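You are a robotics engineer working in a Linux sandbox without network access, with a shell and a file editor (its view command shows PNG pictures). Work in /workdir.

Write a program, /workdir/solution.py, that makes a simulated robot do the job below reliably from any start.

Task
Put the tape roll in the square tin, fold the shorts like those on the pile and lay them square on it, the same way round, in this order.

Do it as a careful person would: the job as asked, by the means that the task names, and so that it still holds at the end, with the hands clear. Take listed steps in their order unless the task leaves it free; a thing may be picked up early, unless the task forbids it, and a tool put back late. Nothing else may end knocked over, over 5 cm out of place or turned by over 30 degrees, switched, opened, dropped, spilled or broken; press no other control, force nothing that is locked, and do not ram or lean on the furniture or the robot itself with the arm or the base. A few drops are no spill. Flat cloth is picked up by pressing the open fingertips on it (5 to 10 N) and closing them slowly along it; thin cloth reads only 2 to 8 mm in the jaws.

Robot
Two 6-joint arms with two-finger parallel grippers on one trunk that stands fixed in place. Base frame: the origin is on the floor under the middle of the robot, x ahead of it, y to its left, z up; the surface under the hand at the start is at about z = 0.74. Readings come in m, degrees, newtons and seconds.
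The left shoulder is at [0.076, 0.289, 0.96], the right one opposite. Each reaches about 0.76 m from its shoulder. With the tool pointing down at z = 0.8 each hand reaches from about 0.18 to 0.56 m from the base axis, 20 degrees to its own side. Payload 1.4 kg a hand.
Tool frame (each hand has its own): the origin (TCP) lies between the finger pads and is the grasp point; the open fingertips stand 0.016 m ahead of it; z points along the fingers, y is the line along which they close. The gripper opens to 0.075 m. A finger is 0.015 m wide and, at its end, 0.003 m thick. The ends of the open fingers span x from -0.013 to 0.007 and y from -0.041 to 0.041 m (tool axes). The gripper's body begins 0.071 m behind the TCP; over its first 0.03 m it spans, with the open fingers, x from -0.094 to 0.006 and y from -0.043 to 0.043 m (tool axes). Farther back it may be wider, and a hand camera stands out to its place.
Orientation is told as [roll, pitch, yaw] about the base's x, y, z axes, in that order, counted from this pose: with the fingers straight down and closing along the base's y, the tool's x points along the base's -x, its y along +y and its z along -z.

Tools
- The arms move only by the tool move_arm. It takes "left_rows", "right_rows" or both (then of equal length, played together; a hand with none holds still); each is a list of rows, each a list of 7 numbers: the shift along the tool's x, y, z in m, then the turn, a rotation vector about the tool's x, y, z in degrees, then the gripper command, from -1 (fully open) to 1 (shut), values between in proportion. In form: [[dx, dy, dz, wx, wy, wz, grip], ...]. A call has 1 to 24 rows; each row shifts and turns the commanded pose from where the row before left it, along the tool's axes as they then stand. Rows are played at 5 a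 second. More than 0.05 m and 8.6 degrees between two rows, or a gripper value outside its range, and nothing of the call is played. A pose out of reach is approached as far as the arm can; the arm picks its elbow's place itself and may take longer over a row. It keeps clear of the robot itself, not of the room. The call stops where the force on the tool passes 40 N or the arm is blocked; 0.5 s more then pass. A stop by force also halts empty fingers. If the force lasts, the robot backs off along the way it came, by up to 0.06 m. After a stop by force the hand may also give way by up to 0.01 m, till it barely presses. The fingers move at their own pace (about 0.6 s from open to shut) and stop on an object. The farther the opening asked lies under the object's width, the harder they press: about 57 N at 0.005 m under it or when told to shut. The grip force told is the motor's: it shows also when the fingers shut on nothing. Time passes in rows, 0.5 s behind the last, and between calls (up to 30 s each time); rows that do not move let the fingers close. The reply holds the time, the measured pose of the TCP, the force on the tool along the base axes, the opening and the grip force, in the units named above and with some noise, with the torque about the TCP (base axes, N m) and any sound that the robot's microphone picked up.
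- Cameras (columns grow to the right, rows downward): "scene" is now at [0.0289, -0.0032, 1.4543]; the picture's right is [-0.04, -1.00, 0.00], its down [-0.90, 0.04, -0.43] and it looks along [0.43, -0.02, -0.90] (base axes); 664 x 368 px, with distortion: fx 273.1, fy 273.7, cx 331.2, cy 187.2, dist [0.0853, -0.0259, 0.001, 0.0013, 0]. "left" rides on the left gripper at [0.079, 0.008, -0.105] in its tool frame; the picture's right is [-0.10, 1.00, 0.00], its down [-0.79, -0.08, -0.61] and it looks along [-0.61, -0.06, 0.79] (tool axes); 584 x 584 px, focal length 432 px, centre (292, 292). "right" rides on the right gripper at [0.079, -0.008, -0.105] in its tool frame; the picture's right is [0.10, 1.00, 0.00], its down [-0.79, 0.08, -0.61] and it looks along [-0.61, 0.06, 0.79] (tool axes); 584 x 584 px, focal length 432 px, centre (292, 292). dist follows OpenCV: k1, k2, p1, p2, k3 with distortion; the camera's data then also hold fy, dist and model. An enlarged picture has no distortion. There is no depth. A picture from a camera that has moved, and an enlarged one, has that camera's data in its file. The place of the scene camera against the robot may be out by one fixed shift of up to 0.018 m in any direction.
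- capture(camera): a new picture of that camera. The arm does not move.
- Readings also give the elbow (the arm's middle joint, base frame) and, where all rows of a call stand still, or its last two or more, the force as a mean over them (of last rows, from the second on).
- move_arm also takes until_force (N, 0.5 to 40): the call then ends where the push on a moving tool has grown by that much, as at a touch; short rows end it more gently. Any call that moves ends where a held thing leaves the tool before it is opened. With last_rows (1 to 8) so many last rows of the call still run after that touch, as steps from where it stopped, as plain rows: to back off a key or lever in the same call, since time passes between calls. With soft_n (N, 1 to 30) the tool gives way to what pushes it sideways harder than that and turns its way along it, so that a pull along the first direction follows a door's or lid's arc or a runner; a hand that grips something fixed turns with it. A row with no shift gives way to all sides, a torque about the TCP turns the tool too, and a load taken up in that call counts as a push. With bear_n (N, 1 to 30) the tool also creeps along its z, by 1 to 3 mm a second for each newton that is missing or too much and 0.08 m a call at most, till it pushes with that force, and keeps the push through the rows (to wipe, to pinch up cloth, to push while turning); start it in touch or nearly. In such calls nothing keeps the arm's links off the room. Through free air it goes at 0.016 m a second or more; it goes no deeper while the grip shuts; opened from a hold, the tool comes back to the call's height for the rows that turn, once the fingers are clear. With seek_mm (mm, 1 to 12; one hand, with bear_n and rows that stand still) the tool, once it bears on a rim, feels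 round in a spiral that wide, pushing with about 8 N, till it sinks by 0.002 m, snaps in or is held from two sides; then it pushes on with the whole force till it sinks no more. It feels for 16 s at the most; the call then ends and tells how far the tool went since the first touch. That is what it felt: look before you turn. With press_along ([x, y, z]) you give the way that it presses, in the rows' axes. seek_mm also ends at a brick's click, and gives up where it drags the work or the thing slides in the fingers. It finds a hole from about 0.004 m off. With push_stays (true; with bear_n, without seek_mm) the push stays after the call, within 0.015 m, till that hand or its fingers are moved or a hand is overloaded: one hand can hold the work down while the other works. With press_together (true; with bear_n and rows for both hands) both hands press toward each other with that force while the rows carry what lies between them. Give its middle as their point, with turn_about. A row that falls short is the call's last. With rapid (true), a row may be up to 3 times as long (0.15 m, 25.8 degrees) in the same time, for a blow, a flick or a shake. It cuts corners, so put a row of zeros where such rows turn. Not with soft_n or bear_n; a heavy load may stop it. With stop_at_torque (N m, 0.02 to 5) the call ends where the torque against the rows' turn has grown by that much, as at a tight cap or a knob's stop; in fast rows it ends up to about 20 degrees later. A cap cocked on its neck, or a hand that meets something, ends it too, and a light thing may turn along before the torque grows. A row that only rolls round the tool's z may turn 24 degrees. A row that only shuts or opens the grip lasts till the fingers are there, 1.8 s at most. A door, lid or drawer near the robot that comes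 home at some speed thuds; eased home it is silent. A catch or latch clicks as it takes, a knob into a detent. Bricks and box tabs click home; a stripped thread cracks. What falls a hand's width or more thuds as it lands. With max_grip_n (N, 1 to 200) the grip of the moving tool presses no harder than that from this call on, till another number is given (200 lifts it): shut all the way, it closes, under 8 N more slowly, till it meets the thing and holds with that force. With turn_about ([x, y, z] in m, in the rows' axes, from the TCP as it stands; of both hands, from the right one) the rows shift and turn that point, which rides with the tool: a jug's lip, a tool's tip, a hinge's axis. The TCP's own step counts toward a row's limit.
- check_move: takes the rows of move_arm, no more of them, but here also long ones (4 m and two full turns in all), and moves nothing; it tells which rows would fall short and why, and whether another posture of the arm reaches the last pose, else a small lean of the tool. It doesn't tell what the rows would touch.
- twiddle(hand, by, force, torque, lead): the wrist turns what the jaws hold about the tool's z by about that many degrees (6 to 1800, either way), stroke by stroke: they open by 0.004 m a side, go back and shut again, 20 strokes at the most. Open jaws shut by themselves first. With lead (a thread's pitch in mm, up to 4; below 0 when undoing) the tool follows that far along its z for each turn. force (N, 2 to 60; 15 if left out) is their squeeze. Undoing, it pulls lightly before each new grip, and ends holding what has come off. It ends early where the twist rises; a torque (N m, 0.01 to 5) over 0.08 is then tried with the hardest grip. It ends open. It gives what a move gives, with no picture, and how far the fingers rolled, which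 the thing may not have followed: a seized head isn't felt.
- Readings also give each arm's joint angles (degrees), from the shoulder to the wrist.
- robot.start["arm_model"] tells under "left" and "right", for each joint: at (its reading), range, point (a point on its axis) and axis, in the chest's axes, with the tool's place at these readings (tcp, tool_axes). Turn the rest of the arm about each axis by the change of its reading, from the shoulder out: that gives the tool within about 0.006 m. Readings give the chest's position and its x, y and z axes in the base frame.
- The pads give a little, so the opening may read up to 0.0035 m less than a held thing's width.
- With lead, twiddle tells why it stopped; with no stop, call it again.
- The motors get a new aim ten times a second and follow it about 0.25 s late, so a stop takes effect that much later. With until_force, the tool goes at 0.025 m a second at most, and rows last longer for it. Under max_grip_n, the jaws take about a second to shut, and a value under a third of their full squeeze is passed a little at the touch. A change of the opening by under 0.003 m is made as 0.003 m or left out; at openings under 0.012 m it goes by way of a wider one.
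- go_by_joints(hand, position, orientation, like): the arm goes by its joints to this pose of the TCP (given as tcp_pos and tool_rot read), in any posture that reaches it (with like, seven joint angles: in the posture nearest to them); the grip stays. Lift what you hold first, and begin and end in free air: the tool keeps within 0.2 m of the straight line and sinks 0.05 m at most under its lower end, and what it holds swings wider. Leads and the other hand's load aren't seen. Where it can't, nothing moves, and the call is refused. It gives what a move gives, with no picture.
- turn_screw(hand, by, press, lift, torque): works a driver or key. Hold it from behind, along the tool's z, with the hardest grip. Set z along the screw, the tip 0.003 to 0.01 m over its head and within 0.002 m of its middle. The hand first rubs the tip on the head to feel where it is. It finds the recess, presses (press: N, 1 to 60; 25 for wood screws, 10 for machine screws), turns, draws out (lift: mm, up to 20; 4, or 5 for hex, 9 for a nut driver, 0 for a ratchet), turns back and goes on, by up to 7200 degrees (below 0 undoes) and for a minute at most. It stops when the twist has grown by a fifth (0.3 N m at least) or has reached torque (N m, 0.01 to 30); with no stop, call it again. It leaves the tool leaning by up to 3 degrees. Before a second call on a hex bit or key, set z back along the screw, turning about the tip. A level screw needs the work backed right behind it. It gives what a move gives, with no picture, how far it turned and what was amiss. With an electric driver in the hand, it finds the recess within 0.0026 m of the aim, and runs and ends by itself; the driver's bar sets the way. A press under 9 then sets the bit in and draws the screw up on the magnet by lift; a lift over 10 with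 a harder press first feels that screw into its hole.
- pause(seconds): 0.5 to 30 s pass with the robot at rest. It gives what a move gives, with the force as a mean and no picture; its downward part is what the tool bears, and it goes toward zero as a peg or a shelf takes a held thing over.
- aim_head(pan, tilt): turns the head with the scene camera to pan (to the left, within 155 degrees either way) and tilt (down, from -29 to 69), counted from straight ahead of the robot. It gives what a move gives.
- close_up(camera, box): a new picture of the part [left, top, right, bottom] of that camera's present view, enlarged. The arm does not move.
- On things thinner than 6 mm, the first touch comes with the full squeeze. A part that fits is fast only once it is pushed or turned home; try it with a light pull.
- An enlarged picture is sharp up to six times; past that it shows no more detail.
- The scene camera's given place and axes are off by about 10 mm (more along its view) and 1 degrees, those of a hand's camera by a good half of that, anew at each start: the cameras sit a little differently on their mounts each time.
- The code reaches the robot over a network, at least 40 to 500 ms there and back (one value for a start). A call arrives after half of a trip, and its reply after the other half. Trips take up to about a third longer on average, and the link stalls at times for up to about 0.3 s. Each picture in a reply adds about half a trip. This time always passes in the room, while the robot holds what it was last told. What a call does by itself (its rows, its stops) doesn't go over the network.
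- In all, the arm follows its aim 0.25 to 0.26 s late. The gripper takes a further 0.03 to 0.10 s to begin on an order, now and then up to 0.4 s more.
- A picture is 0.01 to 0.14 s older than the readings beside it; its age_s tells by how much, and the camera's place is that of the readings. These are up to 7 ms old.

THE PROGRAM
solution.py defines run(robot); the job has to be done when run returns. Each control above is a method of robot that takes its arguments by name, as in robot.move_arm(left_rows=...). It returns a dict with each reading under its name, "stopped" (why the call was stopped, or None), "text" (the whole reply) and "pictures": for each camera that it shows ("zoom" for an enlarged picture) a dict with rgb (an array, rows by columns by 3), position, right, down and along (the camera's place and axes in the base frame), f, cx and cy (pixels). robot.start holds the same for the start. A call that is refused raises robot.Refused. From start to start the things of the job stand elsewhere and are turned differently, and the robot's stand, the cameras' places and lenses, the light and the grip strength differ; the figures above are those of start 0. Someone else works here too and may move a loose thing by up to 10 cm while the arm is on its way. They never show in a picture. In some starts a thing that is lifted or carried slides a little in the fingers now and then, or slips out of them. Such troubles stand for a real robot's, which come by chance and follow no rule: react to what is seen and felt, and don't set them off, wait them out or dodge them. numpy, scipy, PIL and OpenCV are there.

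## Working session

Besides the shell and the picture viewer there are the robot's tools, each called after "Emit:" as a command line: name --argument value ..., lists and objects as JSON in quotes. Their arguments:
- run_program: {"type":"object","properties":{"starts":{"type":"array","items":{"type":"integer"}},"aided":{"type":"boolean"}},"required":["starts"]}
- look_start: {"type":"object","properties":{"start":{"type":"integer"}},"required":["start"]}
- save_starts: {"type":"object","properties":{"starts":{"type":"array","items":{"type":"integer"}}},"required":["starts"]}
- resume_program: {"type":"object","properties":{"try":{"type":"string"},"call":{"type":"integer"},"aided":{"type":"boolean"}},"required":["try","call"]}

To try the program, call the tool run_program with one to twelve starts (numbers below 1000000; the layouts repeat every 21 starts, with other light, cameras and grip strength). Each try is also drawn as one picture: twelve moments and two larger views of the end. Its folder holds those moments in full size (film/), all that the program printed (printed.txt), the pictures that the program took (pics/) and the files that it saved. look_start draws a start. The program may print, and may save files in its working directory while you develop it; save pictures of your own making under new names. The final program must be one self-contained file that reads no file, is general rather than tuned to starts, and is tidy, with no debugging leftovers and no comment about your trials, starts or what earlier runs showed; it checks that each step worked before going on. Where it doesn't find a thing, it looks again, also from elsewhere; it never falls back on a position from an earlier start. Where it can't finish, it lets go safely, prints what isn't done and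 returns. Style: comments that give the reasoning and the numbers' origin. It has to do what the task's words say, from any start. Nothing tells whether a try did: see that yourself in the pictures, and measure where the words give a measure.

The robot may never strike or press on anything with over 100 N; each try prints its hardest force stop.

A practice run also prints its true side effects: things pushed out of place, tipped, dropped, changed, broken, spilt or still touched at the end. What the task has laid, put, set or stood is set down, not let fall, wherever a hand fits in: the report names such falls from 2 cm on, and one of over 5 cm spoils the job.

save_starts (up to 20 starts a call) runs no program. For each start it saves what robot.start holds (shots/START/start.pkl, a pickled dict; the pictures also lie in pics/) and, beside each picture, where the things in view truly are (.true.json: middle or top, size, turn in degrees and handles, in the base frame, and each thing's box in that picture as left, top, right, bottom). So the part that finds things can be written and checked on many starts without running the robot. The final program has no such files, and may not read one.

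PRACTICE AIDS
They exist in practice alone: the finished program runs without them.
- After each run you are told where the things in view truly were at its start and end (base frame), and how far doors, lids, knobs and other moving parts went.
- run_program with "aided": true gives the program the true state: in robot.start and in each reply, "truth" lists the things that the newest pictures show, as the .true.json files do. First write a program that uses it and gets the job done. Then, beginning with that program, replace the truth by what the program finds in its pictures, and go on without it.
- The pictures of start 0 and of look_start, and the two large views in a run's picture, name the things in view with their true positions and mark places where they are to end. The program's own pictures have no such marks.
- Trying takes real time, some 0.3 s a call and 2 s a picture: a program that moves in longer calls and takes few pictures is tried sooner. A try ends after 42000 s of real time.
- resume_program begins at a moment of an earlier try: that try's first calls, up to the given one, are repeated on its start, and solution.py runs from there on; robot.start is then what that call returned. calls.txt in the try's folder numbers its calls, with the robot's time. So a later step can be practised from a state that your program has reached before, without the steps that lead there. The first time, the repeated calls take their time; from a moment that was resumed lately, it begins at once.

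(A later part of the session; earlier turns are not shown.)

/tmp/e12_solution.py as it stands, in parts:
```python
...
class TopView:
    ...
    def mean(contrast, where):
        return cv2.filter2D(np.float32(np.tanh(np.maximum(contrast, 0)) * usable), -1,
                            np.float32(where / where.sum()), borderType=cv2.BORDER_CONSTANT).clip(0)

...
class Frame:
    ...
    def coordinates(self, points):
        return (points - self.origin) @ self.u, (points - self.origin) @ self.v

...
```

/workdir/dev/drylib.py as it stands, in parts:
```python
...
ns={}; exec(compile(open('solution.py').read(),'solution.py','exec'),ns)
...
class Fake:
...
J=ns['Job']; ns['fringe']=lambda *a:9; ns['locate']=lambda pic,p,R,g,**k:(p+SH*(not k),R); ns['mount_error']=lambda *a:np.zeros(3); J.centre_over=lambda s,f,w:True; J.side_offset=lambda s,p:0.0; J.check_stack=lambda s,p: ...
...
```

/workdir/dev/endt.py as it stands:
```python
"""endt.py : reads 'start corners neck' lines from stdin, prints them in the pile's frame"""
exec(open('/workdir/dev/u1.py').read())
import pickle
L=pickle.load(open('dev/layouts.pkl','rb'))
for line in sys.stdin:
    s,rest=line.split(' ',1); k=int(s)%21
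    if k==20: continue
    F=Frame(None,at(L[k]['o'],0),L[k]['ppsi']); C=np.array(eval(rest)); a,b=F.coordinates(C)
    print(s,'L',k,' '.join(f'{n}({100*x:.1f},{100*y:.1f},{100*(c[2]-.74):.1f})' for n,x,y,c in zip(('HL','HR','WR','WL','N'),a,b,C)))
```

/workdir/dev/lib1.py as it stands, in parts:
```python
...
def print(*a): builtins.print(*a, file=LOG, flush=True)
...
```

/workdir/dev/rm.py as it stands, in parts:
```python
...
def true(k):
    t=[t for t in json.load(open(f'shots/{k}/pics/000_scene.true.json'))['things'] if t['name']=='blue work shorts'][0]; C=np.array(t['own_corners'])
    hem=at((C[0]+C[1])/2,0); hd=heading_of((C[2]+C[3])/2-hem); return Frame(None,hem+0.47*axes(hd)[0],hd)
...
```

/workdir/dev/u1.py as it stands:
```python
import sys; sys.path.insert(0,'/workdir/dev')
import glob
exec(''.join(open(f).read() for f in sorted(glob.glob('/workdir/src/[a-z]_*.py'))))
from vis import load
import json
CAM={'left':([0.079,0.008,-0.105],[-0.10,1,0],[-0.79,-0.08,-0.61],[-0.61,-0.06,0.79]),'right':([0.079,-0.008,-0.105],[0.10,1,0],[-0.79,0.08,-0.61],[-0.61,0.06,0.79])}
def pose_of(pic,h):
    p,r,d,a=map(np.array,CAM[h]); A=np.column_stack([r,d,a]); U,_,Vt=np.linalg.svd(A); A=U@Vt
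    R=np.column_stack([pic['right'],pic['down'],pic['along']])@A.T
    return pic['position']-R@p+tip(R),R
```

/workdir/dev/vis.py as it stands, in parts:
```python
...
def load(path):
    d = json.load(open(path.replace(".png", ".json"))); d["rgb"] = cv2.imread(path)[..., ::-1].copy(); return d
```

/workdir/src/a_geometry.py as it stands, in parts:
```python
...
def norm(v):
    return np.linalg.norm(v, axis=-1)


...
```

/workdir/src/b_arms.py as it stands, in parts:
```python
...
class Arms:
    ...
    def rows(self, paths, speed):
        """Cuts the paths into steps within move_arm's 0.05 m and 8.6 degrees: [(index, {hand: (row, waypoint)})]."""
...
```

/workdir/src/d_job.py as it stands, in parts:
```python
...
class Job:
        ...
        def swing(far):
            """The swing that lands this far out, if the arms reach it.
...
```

```bash
cd /workdir && cat > dev/feat.py <<'E'
"""features of each layout's plan (dry)"""
exec(open('/workdir/dev/drylib.py').read())
import io,contextlib
fl=J.fold_line; sd=J.swing_down; R_={}
def fold_line(s,halved,pile):
    holds,ends=fl(s,halved,pile); g=ns; sh=s.shorts; d=R_[k]={}
    for h in holds:
        p,R=holds[h]; c=h[0]
        d[c+'yaw']=((g['heading_of'](g['SIDE'][h]*R[:,1])-sh.heading+90)%180-90)
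        d[c+'lean']=np.degrees(np.arccos(-R[2,2])); q,L=g['joints'](h,p,R); d[c+'stretch']=L*100; d[c+'bear']=g['bearing'](h,p)-sh.heading
        d[c+'x']=p[0]*100; d[c+'y']=p[1]*100; d[c+'q4']=q[3]; d[c+'q5']=q[4]; d[c+'dist']=100*np.linalg.norm((p-g['base'](h))[:2])
        d[c+'pdist']=100*np.linalg.norm((ends[h][0]-g['base'](h))[:2]); d[c+'pbear']=g['bearing'](h,ends[h][0])-pile.heading
    d['sh']=sh.heading; d['ph']=pile.heading; d['turn']=pile.heading-sh.heading; d['px'],d['py']=100*pile.origin[:2]; s.pile_=pile
    return holds,ends
def swing_down(s,swing):
    R_[k]['far']=100*s.pile_.coordinates(swing[-1]['left'][0])[0]
    for h in 'left','right':
        R=swing[-1][h][1]; R_[k][h[0]+'landyaw']=ns['heading_of'](R[:,2])-s.pile_.heading;  R_[k][h[0]+'landtw']=np.degrees(np.arcsin(R[:,1]@s.pile_.v))
    return sd(s,swing)
J.fold_line=fold_line; J.swing_down=swing_down
for k in range(20):
    SH=np.zeros(3); ns['find_tape']=ft; F=Fake(k); ns['run'](F)
    print(k,{a:round(float(b),1) for a,b in R_[k].items()} if k==0 else [round(float(b)) for b in R_[k].values()],flush=True)
pickle.dump(R_,open('dev/feat.pkl','wb'))
E
python dev/feat.py; cat > dev/feat2.py <<'E'
import re,numpy as np,pickle
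Fe=pickle.load(open('dev/feat.pkl','rb')); rows=[]
for l in open('/tmp/all.txt'):
    s=int(l.split()[0]); P=np.array(re.findall(r'\(([-\d.]+),([-\d.]+),([-\d.]+)\)',l),float)
    rows.append(dict(Fe[s%21],hem=P[:2,1].min(),N=P[4,1],span=P[4,1]-P[:2,1].min(),HRu=P[1,0],Nu=P[4,0],WRu=P[2,0],mid=P[4,1]+P[:2,1].min()))
g=lambda k:np.array([r[k] for r in rows])
for y in ('span','hem','N','mid','HRu','Nu','WRu'):
    c={k:np.corrcoef(g(k),g(y))[0,1] for k in Fe[0]}
    print(y,round(g(y).mean(),1),round(g(y).std(),2),' '.join(f'{k}:{v:.2f}' for k,v in sorted(c.items(),key=lambda t:-abs(t[1]))[:9]))
E
python dev/feat2.py
```

```text
0 {'lyaw': -0.0, 'llean': 34.1, 'lstretch': 42.0, 'lbear': -16.9, 'lx': 50.1, 'ly': 13.8, 'lq4': 35.7, 'lq5': -33.1, 'ldist': 47.0, 'lpdist': 71.5, 'lpbear': -48.1, 'ryaw': -0.0, 'rlean': 26.1, 'rstretch': 42.3, 'rbear': 31.2, 'rx': 48.6, 'ry': -7.4, 'rq4': 30.8, 'rq5': 21.9, 'rdist': 48.2, 'rpdist': 51.1, 'rpbear': -16.5, 'sh': -3.3, 'ph': 2.1, 'turn': 5.4, 'px': 54.1, 'py': -18.7, 'far': 9.0, 'llandyaw': -46.8, 'llandtw': -5.3, 'rlandyaw': 28.5, 'rlandtw': -0.0}
1 [0, 26, 40, -10, 49, 21, 38, -26, 44, 62, -41, 0, 26, 45, 37, 48, -1, 33, 20, 51, 46, -2, -2, 0, 2, 51, -7, 14, -28, 0, 28, 0]
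2 [0, 36, 40, -3, 46, 19, 42, -36, 42, 59, -50, 0, 26, 37, 51, 41, -2, 16, 16, 45, 37, -10, -12, 0, 12, 42, -12, 15, -39, 0, 28, 0]
3 [0, 38, 32, -26, 39, 11, 13, -36, 38, 64, -55, 0, 26, 32, 38, 38, -9, 13, 20, 38, 41, -18, -4, 3, 6, 44, -18, 13, -41, 0, 26, 0]
4 [0, 26, 39, -7, 48, 23, 38, -26, 43, 63, -26, 0, 26, 44, 40, 47, 1, 31, 19, 51, 46, 12, -3, -11, -8, 56, -5, 14, -29, 0, 28, 0]
5 [0, 26, 34, -8, 42, 23, 29, -26, 37, 59, -26, 0, 26, 40, 44, 41, 2, 22, 18, 47, 39, 16, -2, -14, -12, 50, -5, 13, -28, 0, 28, 0]
6 [0, 38, 42, -24, 51, 12, 29, -36, 48, 73, -64, 0, 26, 45, 23, 51, -9, 39, 24, 50, 55, -32, 2, 15, 13, 52, -22, 11, -63, -8, 18, 2]
7 [0, 28, 40, -12, 50, 28, 36, -28, 44, 65, -43, -10, 38, 50, 28, 53, 7, 41, 31, 60, 58, -7, 10, 11, 1, 59, -2, 13, -34, -2, 34, 1]
8 [0, 27, 35, -15, 45, 29, 27, -26, 39, 62, -42, 0, 36, 50, 26, 50, 7, 50, 33, 57, 59, -5, 14, 13, -1, 58, 3, 14, -30, 0, 34, 1]
9 [0, 38, 31, -26, 39, 13, 13, -36, 38, 63, -72, 0, 26, 32, 35, 38, -9, 14, 21, 38, 38, -37, -2, 12, 13, 35, -22, 17, -41, 0, 13, 3]
10 [0, 38, 37, -11, 46, 20, 33, -38, 41, 60, -53, 0, 26, 43, 41, 45, 1, 28, 19, 50, 42, -10, -3, 6, 9, 45, -11, 14, -41, 0, 28, 0]
11 [0, 38, 38, -6, 46, 27, 39, -38, 41, 58, -54, 0, 26, 47, 40, 46, 6, 38, 19, 54, 46, -11, 1, 12, 11, 47, -6, 13, -41, 0, 28, 0]
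12 [0, 26, 42, -18, 52, 20, 37, -25, 47, 71, -18, 0, 28, 49, 27, 53, -1, 49, 25, 55, 54, 17, 5, -15, -20, 65, -5, 6, -27, -1, 31, 0]
13 [0, 38, 30, -26, 40, 16, 12, -36, 37, 64, -72, 0, 26, 37, 31, 41, -5, 22, 22, 43, 47, -33, 4, 20, 16, 43, -18, 14, -41, 0, 15, 2]
14 [0, 38, 39, -14, 48, 20, 32, -38, 43, 63, -58, 0, 26, 44, 34, 48, -2, 34, 21, 50, 47, -20, 1, 11, 11, 47, -13, 14, -41, 0, 26, 0]
15 [0, 38, 42, -13, 48, 9, 39, -38, 47, 69, -62, 0, 26, 34, 39, 43, -12, 15, 20, 41, 43, -32, -13, 4, 18, 42, -25, 15, -56, -7, 16, 2]
16 [0, 36, 33, -22, 41, 13, 18, -35, 39, 61, -50, 0, 26, 32, 35, 39, -10, 14, 21, 39, 37, -15, -4, -2, 1, 42, -15, 15, -39, 0, 28, 0]
17 [0, 37, 37, -7, 44, 19, 36, -37, 39, 61, -51, 0, 26, 36, 47, 40, -4, 14, 17, 43, 40, -16, -9, 1, 10, 44, -14, 13, -40, 0, 26, 0]
18 [0, 38, 34, -18, 43, 16, 23, -37, 40, 65, -55, 0, 26, 37, 35, 42, -6, 20, 21, 43, 46, -21, -2, 7, 9, 48, -16, 14, -41, 0, 26, 0]
19 [0, 26, 41, -6, 50, 29, 41, -26, 45, 67, -29, 0, 35, 50, 33, 52, 6, 46, 29, 58, 61, 4, 5, 3, -1, 64, 3, 11, -33, -3, 38, 0]
span 30.2 1.95 rlandtw:-0.16 rq4:-0.16 ry:-0.15 rstretch:-0.15 rlandyaw:0.15 lq5:-0.14 sh:-0.14 rdist:-0.13 llean:0.13
hem -30.6 1.2 rlandtw:0.27 rpdist:0.24 rq4:0.23 rstretch:0.22 lyaw:0.22 rx:0.21 lq5:0.21 sh:0.21 rdist:0.21
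N -0.4 1.11 llandtw:-0.29 lpdist:0.28 ryaw:-0.22 llandyaw:-0.18 ldist:0.17 rpdist:0.15 rlean:0.14 rq5:0.14 rbear:-0.13
mid -31.0 1.25 lpdist:0.42 llandtw:-0.41 rpdist:0.37 px:0.29 rbear:-0.29 rx:0.27 far:-0.27 ryaw:-0.27 rlandtw:0.27
HRu 19.8 1.13 rlandtw:0.24 rlandyaw:-0.24 lstretch:-0.21 ryaw:0.20 ldist:-0.19 lq4:-0.19 lx:-0.16 llandyaw:0.16 llandtw:0.15
Nu 25.7 1.0 rlandtw:0.24 lq5:0.21 sh:0.19 llean:-0.18 rq5:0.17 rlean:0.17 rq4:0.14 far:0.13 ry:0.13
WRu 26.8 0.79 llandyaw:-0.40 py:-0.37 ry:-0.34 rlean:-0.32 ly:-0.32 rlandyaw:-0.31 rdist:-0.31 rq4:-0.29 rstretch:-0.29
```

```bash
cd /workdir && python - <<'E'
import json
d=json.load(open('shots/3/pics/000_scene.true.json'))
for k,v in d.items():
    if k!='things': print(k,v)
for t in d['things']: print(t)
E
sed -n 1,80p dev/lib1.py; sed -n 292,318p solution.py; cat dev/build.py
```

```text
time_s 0.0
{'name': 'tape roll', 'centre': [0.3, -0.24, 0.749], 'size': [0.05, 0.05, 0.019], 'yaw': 80.0, 'tilt': 0, 'foot_top_z': [0.74, 0.759], 'box': [386, 175, 402, 191]}
{'name': 'tin', 'top': [0.298, -0.38, 0.744], 'size': [0.104, 0.104], 'yaw': -93.0}
{'name': 'blue work shorts', 'centre': [0.451, 0.173, 0.743], 'corners': [[0.703, 0.354, 0.751], [0.231, 0.503, 0.747], [0.197, -0.131, 0.746], [0.682, -0.038, 0.747]], 'top_z': 0.758, 'own_corners': [[0.231, 0.503, 0.747], [0.197, -0.131, 0.746], [0.682, -0.038, 0.747], [0.703, 0.354, 0.751]], 'lies_open': 1.0, 'neck': [0.693, 0.16, 0.742], 'box': [170, 97, 366, 221]}
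{'name': 'square tin', 'centre': [0.298, -0.38, 0.755], 'size': [0.11, 0.11, 0.03], 'yaw': -93.0, 'tilt': 0, 'foot_top_z': [0.74, 0.77], 'box': [416, 163, 458, 197]}
{'name': 'folded work shorts', 'centre': [0.597, -0.317, 0.764], 'size': [0.317, 0.278, 0.016], 'yaw': -87.0, 'tilt': 0, 'foot_top_z': [0.756, 0.772], 'box': [355, 80, 444, 144]}
{'name': 'folded work shorts', 'centre': [0.592, -0.326, 0.748], 'size': [0.317, 0.278, 0.016], 'yaw': -89.0, 'tilt': 0, 'foot_top_z': [0.737, 0.758], 'box': [363, 83, 443, 142]}
import time, pickle, re, builtins
LOG = open('log.txt', 'w')
def print(*a): builtins.print(*a, file=LOG, flush=True)
import numpy as np
import cv2
from scipy.spatial.transform import Rotation as Rot, Slerp

DOWN = np.diag([-1.0, 1.0, -1.0])
SIDE = {"left": 1.0, "right": -1.0}
def unit(v):
    v = np.asarray(v, float); return v / np.linalg.norm(v)
def rot(axis, deg):
    return Rot.from_rotvec(unit(axis) * np.radians(deg)).as_matrix()
def from_rpy(rpy):
    return Rot.from_euler("xyz", rpy, degrees=True).as_matrix() @ DOWN
def to_rpy(R):
    return Rot.from_matrix(R @ DOWN).as_euler("xyz", degrees=True)
def tool(yaw, lean=0.0, roll=0.0):
    return rot([0,0,1], yaw) @ rot([0,1,0], -lean) @ rot([0,0,1], roll) @ DOWN
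def ik(side, p, R):
    w = np.asarray(p) - 0.1663 * R[:, 2] - 0.044 * R[:, 0] - [0.06, 0.3 * SIDE[side], 0.96]
    az = np.arctan2(w[1], w[0])
    er = np.array([np.cos(az), np.sin(az), 0]); n = np.array([-er[1], er[0], 0])
    s = R[:, 2] @ n
    d = unit(R[:, 2] - s * n)
    j4 = w - 0.074 * d
    r, h = j4 @ er - 0.02, j4[2]
    L = np.hypot(r, h); a, b = 0.264, 0.2522
    c = np.clip((a*a + L*L - b*b) / (2*a*L), -1, 1)
    q2 = 90 - np.degrees(np.arctan2(h, r) + np.arccos(c))
    bend = 180 - np.degrees(np.arccos(np.clip((a*a + b*b - L*L) / (2*a*b), -1, 1)))
    q3 = bend + 13.76
    q4 = np.degrees(np.arctan2(-d[2], d @ er)) - q2 - (q3 - 90)
    x0 = np.cross(n, d)
    q6 = np.degrees(np.arctan2(np.cross(x0, R[:, 0]) @ R[:, 2], x0 @ R[:, 0]))
    return np.array([np.degrees(az), q2, q3, q4, np.degrees(np.arcsin(s)), q6]), L

def fk(side, q):
    a = np.radians(q[0]); er = np.array([np.cos(a), np.sin(a), 0]); n = np.array([-er[1], er[0], 0])
    way = lambda deg: np.cos(np.radians(deg)) * er + np.sin(np.radians(deg)) * Z
    d = way(90 - q[1] - q[2] - q[3]); z = np.cos(np.radians(q[4])) * d + np.sin(np.radians(q[4])) * n
    x = rot(z, q[5]) @ np.cross(n, d)
    p = [0.06, 0.3 * SIDE[side], 0.96] + 0.02 * er + 0.264 * way(90 - q[1]) + 0.2522 * way(103.76 - q[1] - q[2]) + 0.074 * d + 0.1663 * z + 0.044 * x
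    return p, np.column_stack([x, np.cross(z, x), z])

Z = np.array([0, 0, 1.0]); TABLE = 0.74
def ok(h, p, R, Lmax=0.50):
    q, L = ik(h, p, R)
    return L <= Lmax and abs(q[3]) < 86 and abs(q[4]) < 86 and abs(q[5]) < 116 and q[2] < 172 and -85 < q[1] < 116
def radial(h, p): return unit([p[0] - 0.06, p[1] - 0.3 * SIDE[h], 0])
def radius(h, p): return np.hypot(p[0] - 0.06, p[1] - 0.3 * SIDE[h])
def leaned(h, p, R0, least=0.0, Lmax=0.495):
    ax = np.cross(radial(h, p), Z)
    for a in np.arange(least, 110, 1.0):
        R = rot(ax, a) @ R0
        if ok(h, p, R, Lmax): return R
    print("no lean", h, p); return R0
def things(r):
    t = r.get("truth", [])
    return t["things"] if isinstance(t, dict) else t
def truth(r, name): return [t for t in things(r) if t["name"] == name][0]
def frame(sh):
    C = np.array(sh["own_corners"]); hem = (C[0] + C[1]) / 2; hem[2] = 0
    u = unit(((C[2] + C[3]) / 2 - hem) * [1, 1, 0]); v = np.array([-u[1], u[0], 0])
    return hem, u, v, np.degrees(np.arctan2(u[1], u[0]))
def give(h, p, F):
    return 0.004 + F / np.interp(radius(h, p), [0.2, 0.31, 0.37, 0.5, 0.62], [1200, 800, 550, 340, 280])
def gripval(w): return float(np.clip(1 - 2 * w / 0.075, -1, 1))
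def slerp(A, B, t): return A @ Rot.from_rotvec(t * Rot.from_matrix(A.T @ B).as_rotvec()).as_matrix()
def angle(A, B): return np.degrees(Rot.from_matrix(A.T @ B).magnitude())
def at(p, z): return np.array([p[0], p[1], z])
def tip(R):
    """TCP -> middle of the lowest edge of the fingertips"""
    x = np.clip(-0.003 - 0.1 * R[2, 0], -0.013, 0.007)
    return R @ [x, 0, 0.016]
def level_pose(h, p, jaw, signs=(1, -1), depth=0.03):
    for lean in sorted(np.arange(-70, 71, 2), key=abs):
        best = None
        for s in signs:
            y = s * np.asarray(jaw); R = rot(y, lean) @ np.column_stack([np.cross(y, -Z), y, -Z])

    def park(self):
        """Swings the open hands up and outward, out of the scene camera's view of the table."""
        goals = {h: (at(base(h) + 0.3 * axes(75 * SIDE[h])[0], 0.99), tool(75 * SIDE[h], 10), OPEN) for h in SIDE}
        goals = {h: goal for h, goal in goals.items() if norm(goal[0] - self.aim[h][0]) > 0.02}
        if goals and not self.travel(goals):
            for h in goals:
                self.shift([h], 0.05 * Z)
                self.travel({h: goals[h]})


# -------------------------------------------------------------------- vision

LENGTH = 0.47  # of the shorts, from the waist edge to the hems
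# Their cut: one half of the outline, (along, across) from the middle of the waist edge round to the crotch.
PATTERN = np.array([(0, 0), (0, 0.15), (0.009, 0.195), (-0.038, 0.196), (-0.1, 0.232), (-0.18, 0.264),
                    (-0.25, 0.28), (-0.283, 0.283), (-0.305, 0.298), (-LENGTH, 0.314), (-LENGTH, 0.036),
                    (-0.298, 0.017), (-0.281, 0)])
PLATE = 0.16  # the dark plate that carries the arms juts out this far, 0.11 above the table
CELL = 0.002  # of a top view: a little finer than the scene camera's pixels on the table


def project(pic, points):
    d = np.asarray(points, float) - pic["position"]
    depth = np.maximum(d @ pic["along"], 1e-3)
    x, y = d @ pic["right"] / depth, d @ pic["down"] / depth
    if "dist" in pic:
"""build.py [experiment] : joins the parts into solution.py"""
import sys,glob,pickle
s=''.join(open(f).read() for f in sorted(glob.glob('/workdir/src/[a-z]_*.py')))
if len(sys.argv)>1:
    L=pickle.load(open('/workdir/dev/layouts.pkl','rb'))
    s+=open('/workdir/dev/hook.py').read().replace('@PILES@',str([[round(float(x),4) for x in (*L[k]['o'][:2],L[k]['ppsi'])] for k in range(20)]))+open(f'/workdir/dev/{sys.argv[1]}.py').read()
open('/workdir/solution.py','w').write(s)
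```

View /workdir/runs/091_start346/film.png

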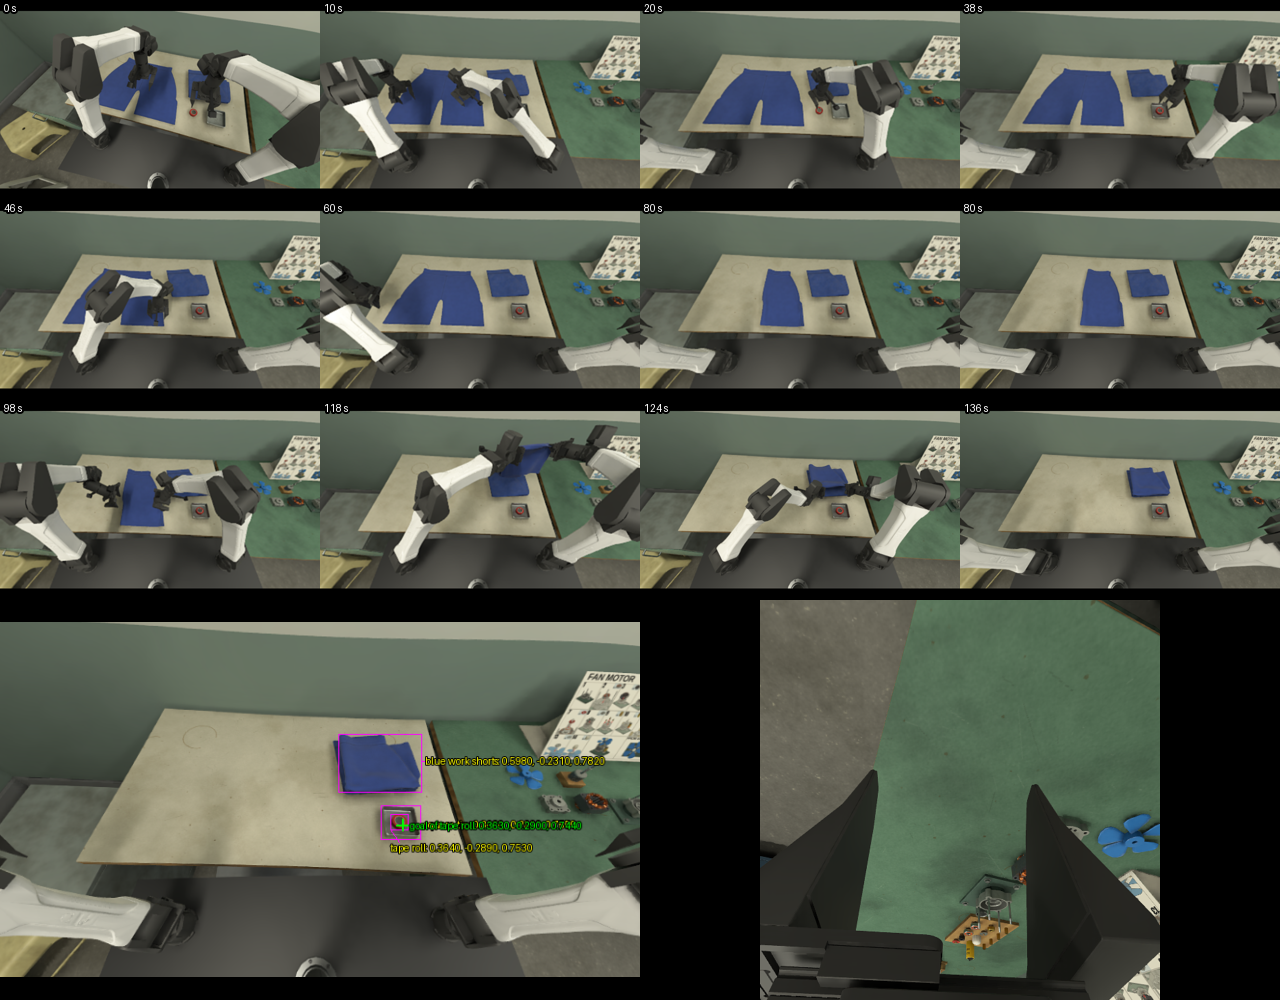

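Emit:
run_program --starts '[355,357,358,363,364,365,369,370,371,366,377,360]'

```text
start 355: the program ran to its end; ended at 143 s after 89 calls; force stops 0; side effects: none; picture: runs/092_start355/film.png
truly, at the start (base frame, m): tape roll middle [0.459, -0.12, 0.749], turned 123.0 degrees; tin top [0.455, -0.255, 0.744], turned -85.0 degrees; blue work shorts middle [0.532, 0.313, 0.743], its own corners (two of the hem, then the upper outer ends) [[0.268, 0.609, 0.747], [0.321, -0.023, 0.746], [0.789, 0.135, 0.747], [0.756, 0.527, 0.751]], the middle of its top edge [0.773, 0.333, 0.742], 100% lying open; square tin middle [0.455, -0.255, 0.755], turned -85.0 degrees
truly, at the end (base frame, m): tape roll middle [0.459, -0.258, 0.753], turned 119.0 degrees; tin top [0.455, -0.255, 0.744], turned -85.0 degrees; blue work shorts middle [0.755, -0.088, 0.782], its own corners (two of the hem, then the upper outer ends) [[0.819, -0.255, 0.774], [0.852, -0.239, 0.784], [0.905, -0.164, 0.777], [0.888, -0.151, 0.793]], the middle of its top edge [0.911, 0.032, 0.786], 31% lying open

start 357: the program ran to its end; ended at 135 s after 90 calls; force stops 0; side effects: none; picture: runs/092_start357/film.png
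truly, at the start (base frame, m): tape roll middle [0.384, -0.188, 0.749], turned -75.0 degrees; tin top [0.383, -0.368, 0.744], turned -93.0 degrees; blue work shorts middle [0.534, 0.186, 0.743], its own corners (two of the hem, then the upper outer ends) [[0.312, 0.514, 0.747], [0.281, -0.119, 0.746], [0.765, -0.025, 0.747], [0.784, 0.368, 0.751]], the middle of its top edge [0.776, 0.174, 0.742], 100% lying open; square tin middle [0.383, -0.368, 0.755], turned -93.0 degrees
truly, at the end (base frame, m): tape roll middle [0.384, -0.368, 0.753], turned -142.0 degrees; tin top [0.383, -0.368, 0.744], turned -93.0 degrees; blue work shorts middle [0.661, -0.297, 0.781], its own corners (two of the hem, then the upper outer ends) [[0.723, -0.477, 0.773], [0.757, -0.454, 0.769], [0.821, -0.343, 0.774], [0.802, -0.335, 0.794]], the middle of its top edge [0.795, -0.148, 0.783], 32% lying open; square tin middle [0.383, -0.368, 0.755], turned -93.0 degrees

start 358: the program ran to its end; ended at 152 s after 91 calls; force stops 0; side effects: none; picture: runs/092_start358/film.png
truly, at the start (base frame, m): tape roll middle [0.308, -0.116, 0.749], turned 5.0 degrees; tin top [0.36, -0.309, 0.744], turned -92.0 degrees; blue work shorts middle [0.507, 0.245, 0.743], its own corners (two of the hem, then the upper outer ends) [[0.283, 0.572, 0.747], [0.255, -0.061, 0.746], [0.74, 0.036, 0.747], [0.756, 0.429, 0.751]], the middle of its top edge [0.749, 0.234, 0.742], 100% lying open; square tin middle [0.36, -0.309, 0.755], turned -92.0 degrees; folded work shorts middle [0.621, -0.23, 0.764], turned -90.0 degrees; folded work shorts middle [0.614, -0.242, 0.748], turned -93.0 degrees
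truly, at the end (base frame, m): tape roll middle [0.359, -0.319, 0.753], turned -1.0 degrees; tin top [0.36, -0.309, 0.744], turned -92.0 degrees; blue work shorts middle [0.606, -0.212, 0.781], its own corners (two of the hem, then the upper outer ends) [[0.685, -0.359, 0.774], [0.697, -0.384, 0.78], [0.747, -0.281, 0.775], [0.723, -0.286, 0.793]], the middle of its top edge [0.751, -0.099, 0.795], 31% lying open; square tin middle [0.36, -0.309, 0.755], turned -92.0 degrees

start 363: the program ran to its end; ended at 157 s after 91 calls; force stops 0; side effects: none; picture: runs/092_start363/film.png
truly, at the start (base frame, m): tape roll middle [0.341, -0.273, 0.749], turned 86.0 degrees; tin top [0.435, -0.395, 0.744], turned -88.0 degrees; blue work shorts middle [0.534, 0.17, 0.743], its own corners (two of the hem, then the upper outer ends) [[0.283, 0.477, 0.747], [0.31, -0.157, 0.746], [0.784, -0.018, 0.747], [0.767, 0.375, 0.751]], the middle of its top edge [0.776, 0.18, 0.742], 100% lying open; square tin middle [0.435, -0.395, 0.755], turned -88.0 degrees; folded work shorts middle [0.683, -0.323, 0.764], turned -74.0 degrees; folded work shorts middle [0.68, -0.328, 0.748], turned -77.0 degrees
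truly, at the end (base frame, m): tape roll middle [0.438, -0.391, 0.753], turned 66.0 degrees; tin top [0.435, -0.395, 0.744], turned -88.0 degrees; blue work shorts middle [0.666, -0.306, 0.781], its own corners (two of the hem, then the upper outer ends) [[0.767, -0.453, 0.774], [0.781, -0.446, 0.78], [0.841, -0.326, 0.771], [0.811, -0.342, 0.792]], the middle of its top edge [0.786, -0.157, 0.796], 31% lying open; square tin middle [0.435, -0.395, 0.755], turned -88.0 degrees

start 364: the program ran to its end; ended at 149 s after 84 calls; force stops 0; side effects: none; picture: runs/092_start364/film.png
truly, at the start (base frame, m): tape roll middle [0.437, -0.116, 0.749], turned -74.0 degrees; blue work shorts middle [0.512, 0.333, 0.743], its own corners (two of the hem, then the upper outer ends) [[0.22, 0.602, 0.747], [0.334, -0.022, 0.746], [0.785, 0.181, 0.747], [0.713, 0.568, 0.751]], the middle of its top edge [0.749, 0.376, 0.742], 100% lying open; square tin middle [0.491, -0.24, 0.755], turned -80.0 degrees; folded work shorts middle [0.726, -0.134, 0.764], turned -79.0 degrees
truly, at the end (base frame, m): tape roll middle [0.492, -0.242, 0.753], turned -77.0 degrees; tin top [0.491, -0.24, 0.744], turned -80.0 degrees; blue work shorts middle [0.705, -0.116, 0.782], its own corners (two of the hem, then the upper outer ends) [[0.793, -0.272, 0.776], [0.812, -0.26, 0.788], [0.868, -0.159, 0.778], [0.848, -0.154, 0.793]], the middle of its top edge [0.84, 0.031, 0.789], 31% lying open

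start 365: the program ran to its end; ended at 141 s after 84 calls; force stops 0; side effects: none; picture: runs/092_start365/film.png
truly, at the start (base frame, m): tape roll middle [0.397, -0.056, 0.749], turned 12.0 degrees; tin top [0.491, -0.241, 0.744], turned -76.0 degrees; blue work shorts middle [0.477, 0.333, 0.743], its own corners (two of the hem, then the upper outer ends) [[0.171, 0.584, 0.747], [0.322, -0.032, 0.746], [0.759, 0.198, 0.747], [0.665, 0.579, 0.751]], the middle of its top edge [0.712, 0.39, 0.742], 100% lying open; square tin middle [0.491, -0.241, 0.755], turned -76.0 degrees
truly, at the end (base frame, m): tape roll middle [0.493, -0.244, 0.753], turned -28.0 degrees; tin top [0.491, -0.241, 0.744], turned -76.0 degrees; blue work shorts middle [0.727, -0.071, 0.781], its own corners (two of the hem, then the upper outer ends) [[0.827, -0.219, 0.773], [0.85, -0.22, 0.787], [0.881, -0.116, 0.775], [0.87, -0.084, 0.789]], the middle of its top edge [0.842, 0.079, 0.778], 31% lying open

start 369: the program ran to its end; ended at 126 s after 80 calls; force stops 0; side effects: none; picture: runs/092_start369/film.png
truly, at the start (base frame, m): tape roll middle [0.346, -0.155, 0.749], turned 104.0 degrees; tin top [0.469, -0.322, 0.744], turned -85.0 degrees; blue work shorts middle [0.543, 0.247, 0.743], its own corners (two of the hem, then the upper outer ends) [[0.278, 0.542, 0.747], [0.334, -0.09, 0.746], [0.801, 0.07, 0.747], [0.766, 0.462, 0.751]], the middle of its top edge [0.784, 0.268, 0.742], 100% lying open; square tin middle [0.469, -0.322, 0.755], turned -85.0 degrees; folded work shorts middle [0.734, -0.231, 0.764], turned -105.0 degrees; folded work shorts middle [0.735, -0.228, 0.748], turned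 -108.0 degrees
truly, at the end (base frame, m): tape roll middle [0.466, -0.317, 0.753], turned 43.0 degrees; tin top [0.469, -0.322, 0.744], turned -85.0 degrees; blue work shorts middle [0.722, -0.208, 0.782], its own corners (two of the hem, then the upper outer ends) [[0.766, -0.367, 0.773], [0.779, -0.385, 0.775], [0.851, -0.303, 0.775], [0.837, -0.301, 0.79]], the middle of its top edge [0.894, -0.118, 0.79], 30% lying open

start 370: the program ran to its end; ended at 186 s after 100 calls; force stops 0; side effects: none; picture: runs/092_start370/film.png
truly, at the start (base frame, m): tape roll middle [0.353, -0.149, 0.749], turned -175.0 degrees; tin top [0.352, -0.365, 0.744], turned -85.0 degrees; blue work shorts middle [0.431, 0.203, 0.743], its own corners (two of the hem, then the upper outer ends) [[0.169, 0.501, 0.747], [0.219, -0.132, 0.746], [0.688, 0.024, 0.747], [0.656, 0.416, 0.751]], the middle of its top edge [0.672, 0.222, 0.742], 100% lying open; square tin middle [0.352, -0.365, 0.755], turned -85.0 degrees; folded work shorts middle [0.61, -0.281, 0.764], turned -69.0 degrees; folded work shorts middle [0.605, -0.285, 0.748], turned -72.0 degrees
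truly, at the end (base frame, m): tape roll middle [0.36, -0.371, 0.753], turned 153.0 degrees; tin top [0.356, -0.367, 0.744], turned -86.0 degrees; blue work shorts middle [0.582, -0.268, 0.782], its own corners (two of the hem, then the upper outer ends) [[0.696, -0.38, 0.773], [0.731, -0.389, 0.778], [0.743, -0.282, 0.774], [0.726, -0.289, 0.789]], the middle of its top edge [0.68, -0.108, 0.794], 31% lying open; square tin middle [0.356, -0.367, 0.755], turned -86.0 degrees

start 371: the program ran to its end; ended at 143 s after 94 calls; force stops 0; side effects: none; picture: runs/092_start371/film.png
truly, at the start (base frame, m): tape roll middle [0.359, -0.195, 0.749], turned -102.0 degrees; tin top [0.397, -0.326, 0.744], turned -90.0 degrees; blue work shorts middle [0.52, 0.234, 0.743], its own corners (two of the hem, then the upper outer ends) [[0.282, 0.551, 0.747], [0.282, -0.083, 0.746], [0.762, 0.035, 0.747], [0.761, 0.428, 0.751]], the middle of its top edge [0.762, 0.234, 0.742], 100% lying open; square tin middle [0.397, -0.326, 0.755], turned -90.0 degrees; folded work shorts middle [0.636, -0.265, 0.764], turned -80.0 degrees; folded work shorts middle [0.633, -0.272, 0.748], turned -82.0 degrees
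truly, at the end (base frame, m): tape roll middle [0.397, -0.327, 0.753], turned -120.0 degrees; tin top [0.397, -0.326, 0.744], turned -90.0 degrees; blue work shorts middle [0.613, -0.248, 0.781], its own corners (two of the hem, then the upper outer ends) [[0.715, -0.402, 0.775], [0.746, -0.376, 0.775], [0.776, -0.274, 0.775], [0.759, -0.282, 0.788]], the middle of its top edge [0.729, -0.098, 0.795], 32% lying open; square tin middle [0.397, -0.326, 0.755], turned -90.0 degrees

start 366: the program ran to its end; ended at 141 s after 90 calls; force stops 0; side effects: none; picture: runs/092_start366/film.png
truly, at the start (base frame, m): tape roll middle [0.24, -0.218, 0.749], turned -35.0 degrees; tin top [0.25, -0.324, 0.744], turned -4.0 degrees; blue work shorts middle [0.425, 0.165, 0.743], its own corners (two of the hem, then the upper outer ends) [[0.2, 0.491, 0.747], [0.174, -0.143, 0.746], [0.658, -0.043, 0.747], [0.673, 0.349, 0.751]], the middle of its top edge [0.666, 0.155, 0.742], 100% lying open; square tin middle [0.25, -0.324, 0.755], turned -4.0 degrees; folded work shorts middle [0.508, -0.341, 0.764], turned -79.0 degrees; folded work shorts middle [0.504, -0.346, 0.748], turned -81.0 degrees
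truly, at the end (base frame, m): tape roll middle [0.252, -0.325, 0.753], turned -84.0 degrees; tin top [0.25, -0.324, 0.744], turned -4.0 degrees; blue work shorts middle [0.486, -0.324, 0.78], its own corners (two of the hem, then the upper outer ends) [[0.573, -0.488, 0.773], [0.595, -0.497, 0.776], [0.652, -0.363, 0.775], [0.635, -0.324, 0.79]], the middle of its top edge [0.607, -0.168, 0.777], 33% lying open; square tin middle [0.25, -0.324, 0.755], turned -4.0 degrees

start 377: the program ran to its end; ended at 141 s after 80 calls; force stops 0; side effects: none; picture: runs/092_start377/film.png
truly, at the start (base frame, m): tape roll middle [0.303, -0.216, 0.749], turned -4.0 degrees; tin top [0.279, -0.384, 0.744], turned -95.0 degrees; blue work shorts middle [0.449, 0.164, 0.743], its own corners (two of the hem, then the upper outer ends) [[0.238, 0.5, 0.747], [0.185, -0.132, 0.746], [0.673, -0.054, 0.747], [0.705, 0.338, 0.751]], the middle of its top edge [0.69, 0.144, 0.742], 100% lying open; square tin middle [0.279, -0.384, 0.755], turned -95.0 degrees; folded work shorts middle [0.55, -0.309, 0.764], turned -92.0 degrees; folded work shorts middle [0.542, -0.321, 0.748], turned -94.0 degrees
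truly, at the end (base frame, m): tape roll middle [0.277, -0.388, 0.753], turned -69.0 degrees; tin top [0.279, -0.384, 0.744], turned -95.0 degrees; blue work shorts middle [0.535, -0.296, 0.781], its own corners (two of the hem, then the upper outer ends) [[0.586, -0.471, 0.772], [0.613, -0.48, 0.773], [0.696, -0.356, 0.775], [0.672, -0.343, 0.79]], the middle of its top edge [0.682, -0.161, 0.785], 33% lying open; square tin middle [0.279, -0.384, 0.755], turned -95.0 degrees

start 360: the program ran to its end; ended at 153 s after 95 calls; force stops 0; side effects: none; picture: runs/092_start360/film.png
truly, at the start (base frame, m): tape roll middle [0.3, -0.24, 0.749], turned 80.0 degrees; tin top [0.298, -0.38, 0.744], turned -93.0 degrees; blue work shorts middle [0.451, 0.173, 0.743], its own corners (two of the hem, then the upper outer ends) [[0.231, 0.503, 0.747], [0.197, -0.131, 0.746], [0.682, -0.038, 0.747], [0.703, 0.354, 0.751]], the middle of its top edge [0.693, 0.16, 0.742], 100% lying open; square tin middle [0.298, -0.38, 0.755], turned -93.0 degrees; folded work shorts middle [0.597, -0.317, 0.764], turned -87.0 degrees; folded work shorts middle [0.592, -0.326, 0.748], turned -89.0 degrees
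truly, at the end (base frame, m): tape roll middle [0.3, -0.376, 0.753], turned 15.0 degrees; tin top [0.298, -0.379, 0.744], turned -93.0 degrees; blue work shorts middle [0.579, -0.3, 0.781], its own corners (two of the hem, then the upper outer ends) [[0.662, -0.472, 0.775], [0.671, -0.478, 0.779], [0.731, -0.351, 0.776], [0.716, -0.345, 0.789]], the middle of its top edge [0.713, -0.159, 0.789], 31% lying open; square tin middle [0.298, -0.379, 0.755], turned -93.0 degrees
```

```bash
cd /workdir; cmp solution.py old/solution_091.py && echo same; cat runs/092_start*/printed.txt; cat > /tmp/e92.txt <<'E'
355 [[0.819, -0.255, 0.774], [0.852, -0.239, 0.784], [0.905, -0.164, 0.777], [0.888, -0.151, 0.793],[0.911, 0.032, 0.786]]
357 [[0.723, -0.477, 0.773], [0.757, -0.454, 0.769], [0.821, -0.343, 0.774], [0.802, -0.335, 0.794],[0.795, -0.148, 0.783]]
358 [[0.685, -0.359, 0.774], [0.697, -0.384, 0.78], [0.747, -0.281, 0.775], [0.723, -0.286, 0.793],[0.751, -0.099, 0.795]]
363 [[0.767, -0.453, 0.774], [0.781, -0.446, 0.78], [0.841, -0.326, 0.771], [0.811, -0.342, 0.792],[0.786, -0.157, 0.796]]
364 [[0.793, -0.272, 0.776], [0.812, -0.26, 0.788], [0.868, -0.159, 0.778], [0.848, -0.154, 0.793],[0.84, 0.031, 0.789]]
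365 [[0.827, -0.219, 0.773], [0.85, -0.22, 0.787], [0.881, -0.116, 0.775], [0.87, -0.084, 0.789],[0.842, 0.079, 0.778]]
369 [[0.766, -0.367, 0.773], [0.779, -0.385, 0.775], [0.851, -0.303, 0.775], [0.837, -0.301, 0.79],[0.894, -0.118, 0.79]]
370 [[0.696, -0.38, 0.773], [0.731, -0.389, 0.778], [0.743, -0.282, 0.774], [0.726, -0.289, 0.789],[0.68, -0.108, 0.794]]
371 [[0.715, -0.402, 0.775], [0.746, -0.376, 0.775], [0.776, -0.274, 0.775], [0.759, -0.282, 0.788],[0.729, -0.098, 0.795]]
366 [[0.573, -0.488, 0.773], [0.595, -0.497, 0.776], [0.652, -0.363, 0.775], [0.635, -0.324, 0.79],[0.607, -0.168, 0.777]]
377 [[0.586, -0.471, 0.772], [0.613, -0.48, 0.773], [0.696, -0.356, 0.775], [0.672, -0.343, 0.79],[0.682, -0.161, 0.785]]
360 [[0.662, -0.472, 0.775], [0.671, -0.478, 0.779], [0.731, -0.351, 0.776], [0.716, -0.345, 0.789],[0.713, -0.159, 0.789]]
E
python dev/endt.py < /tmp/e92.txt; grep -q '^355 ' dev/ends.txt || cat /tmp/e92.txt >> dev/ends.txt; python dev/piles.py 092 -1 4 0.001
```

```text
same
355 L 19 HL(16.0,-29.6,3.4) HR(19.4,-28.2,4.4) WR(25.2,-21.0,3.7) WL(23.5,-19.6,5.3) N(26.9,-1.5,4.6)
357 L 0 HL(17.0,-30.5,3.3) HR(20.5,-28.4,2.9) WR(27.4,-17.6,3.4) WL(25.6,-16.7,5.4) N(25.8,2.0,4.3)
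358 L 1 HL(19.3,-28.1,3.4) HR(20.5,-30.6,4.0) WR(25.6,-20.3,3.5) WL(23.2,-20.8,5.3) N(26.1,-2.1,5.5)
363 L 6 HL(17.7,-29.6,3.4) HR(19.3,-29.3,4.0) WR(28.3,-19.4,3.1) WL(24.9,-20.1,5.2) N(27.5,-1.6,5.6)
364 L 7 HL(16.8,-29.4,3.6) HR(18.9,-28.6,4.8) WR(26.3,-19.8,3.8) WL(24.4,-18.9,5.3) N(27.1,-0.6,4.9)
365 L 8 HL(17.9,-29.8,3.3) HR(20.1,-30.4,4.7) WR(25.5,-20.9,3.5) WL(25.1,-17.6,4.9) N(26.0,-1.1,3.8)
369 L 12 HL(19.5,-27.7,3.3) HR(21.2,-29.1,3.5) WR(26.0,-19.3,3.5) WL(24.6,-19.5,5.0) N(25.4,-0.3,5.0)
370 L 13 HL(17.9,-27.2,3.3) HR(20.8,-29.2,3.8) WR(25.7,-19.6,3.4) WL(23.9,-19.7,4.9) N(25.9,-1.1,5.4)
371 L 14 HL(18.5,-30.2,3.5) HR(22.0,-28.2,3.5) WR(26.8,-18.8,3.5) WL(25.0,-19.2,4.8) N(25.4,-0.6,5.5)
366 L 9 HL(16.9,-30.8,3.3) HR(18.9,-32.1,3.6) WR(27.1,-20.0,3.5) WL(26.2,-15.9,5.0) N(26.4,-0.0,3.7)
360 L 3 HL(18.8,-30.8,3.5) HR(19.6,-31.5,3.9) WR(26.3,-19.1,3.6) WL(24.8,-18.4,4.9) N(25.5,0.2,4.9)
```

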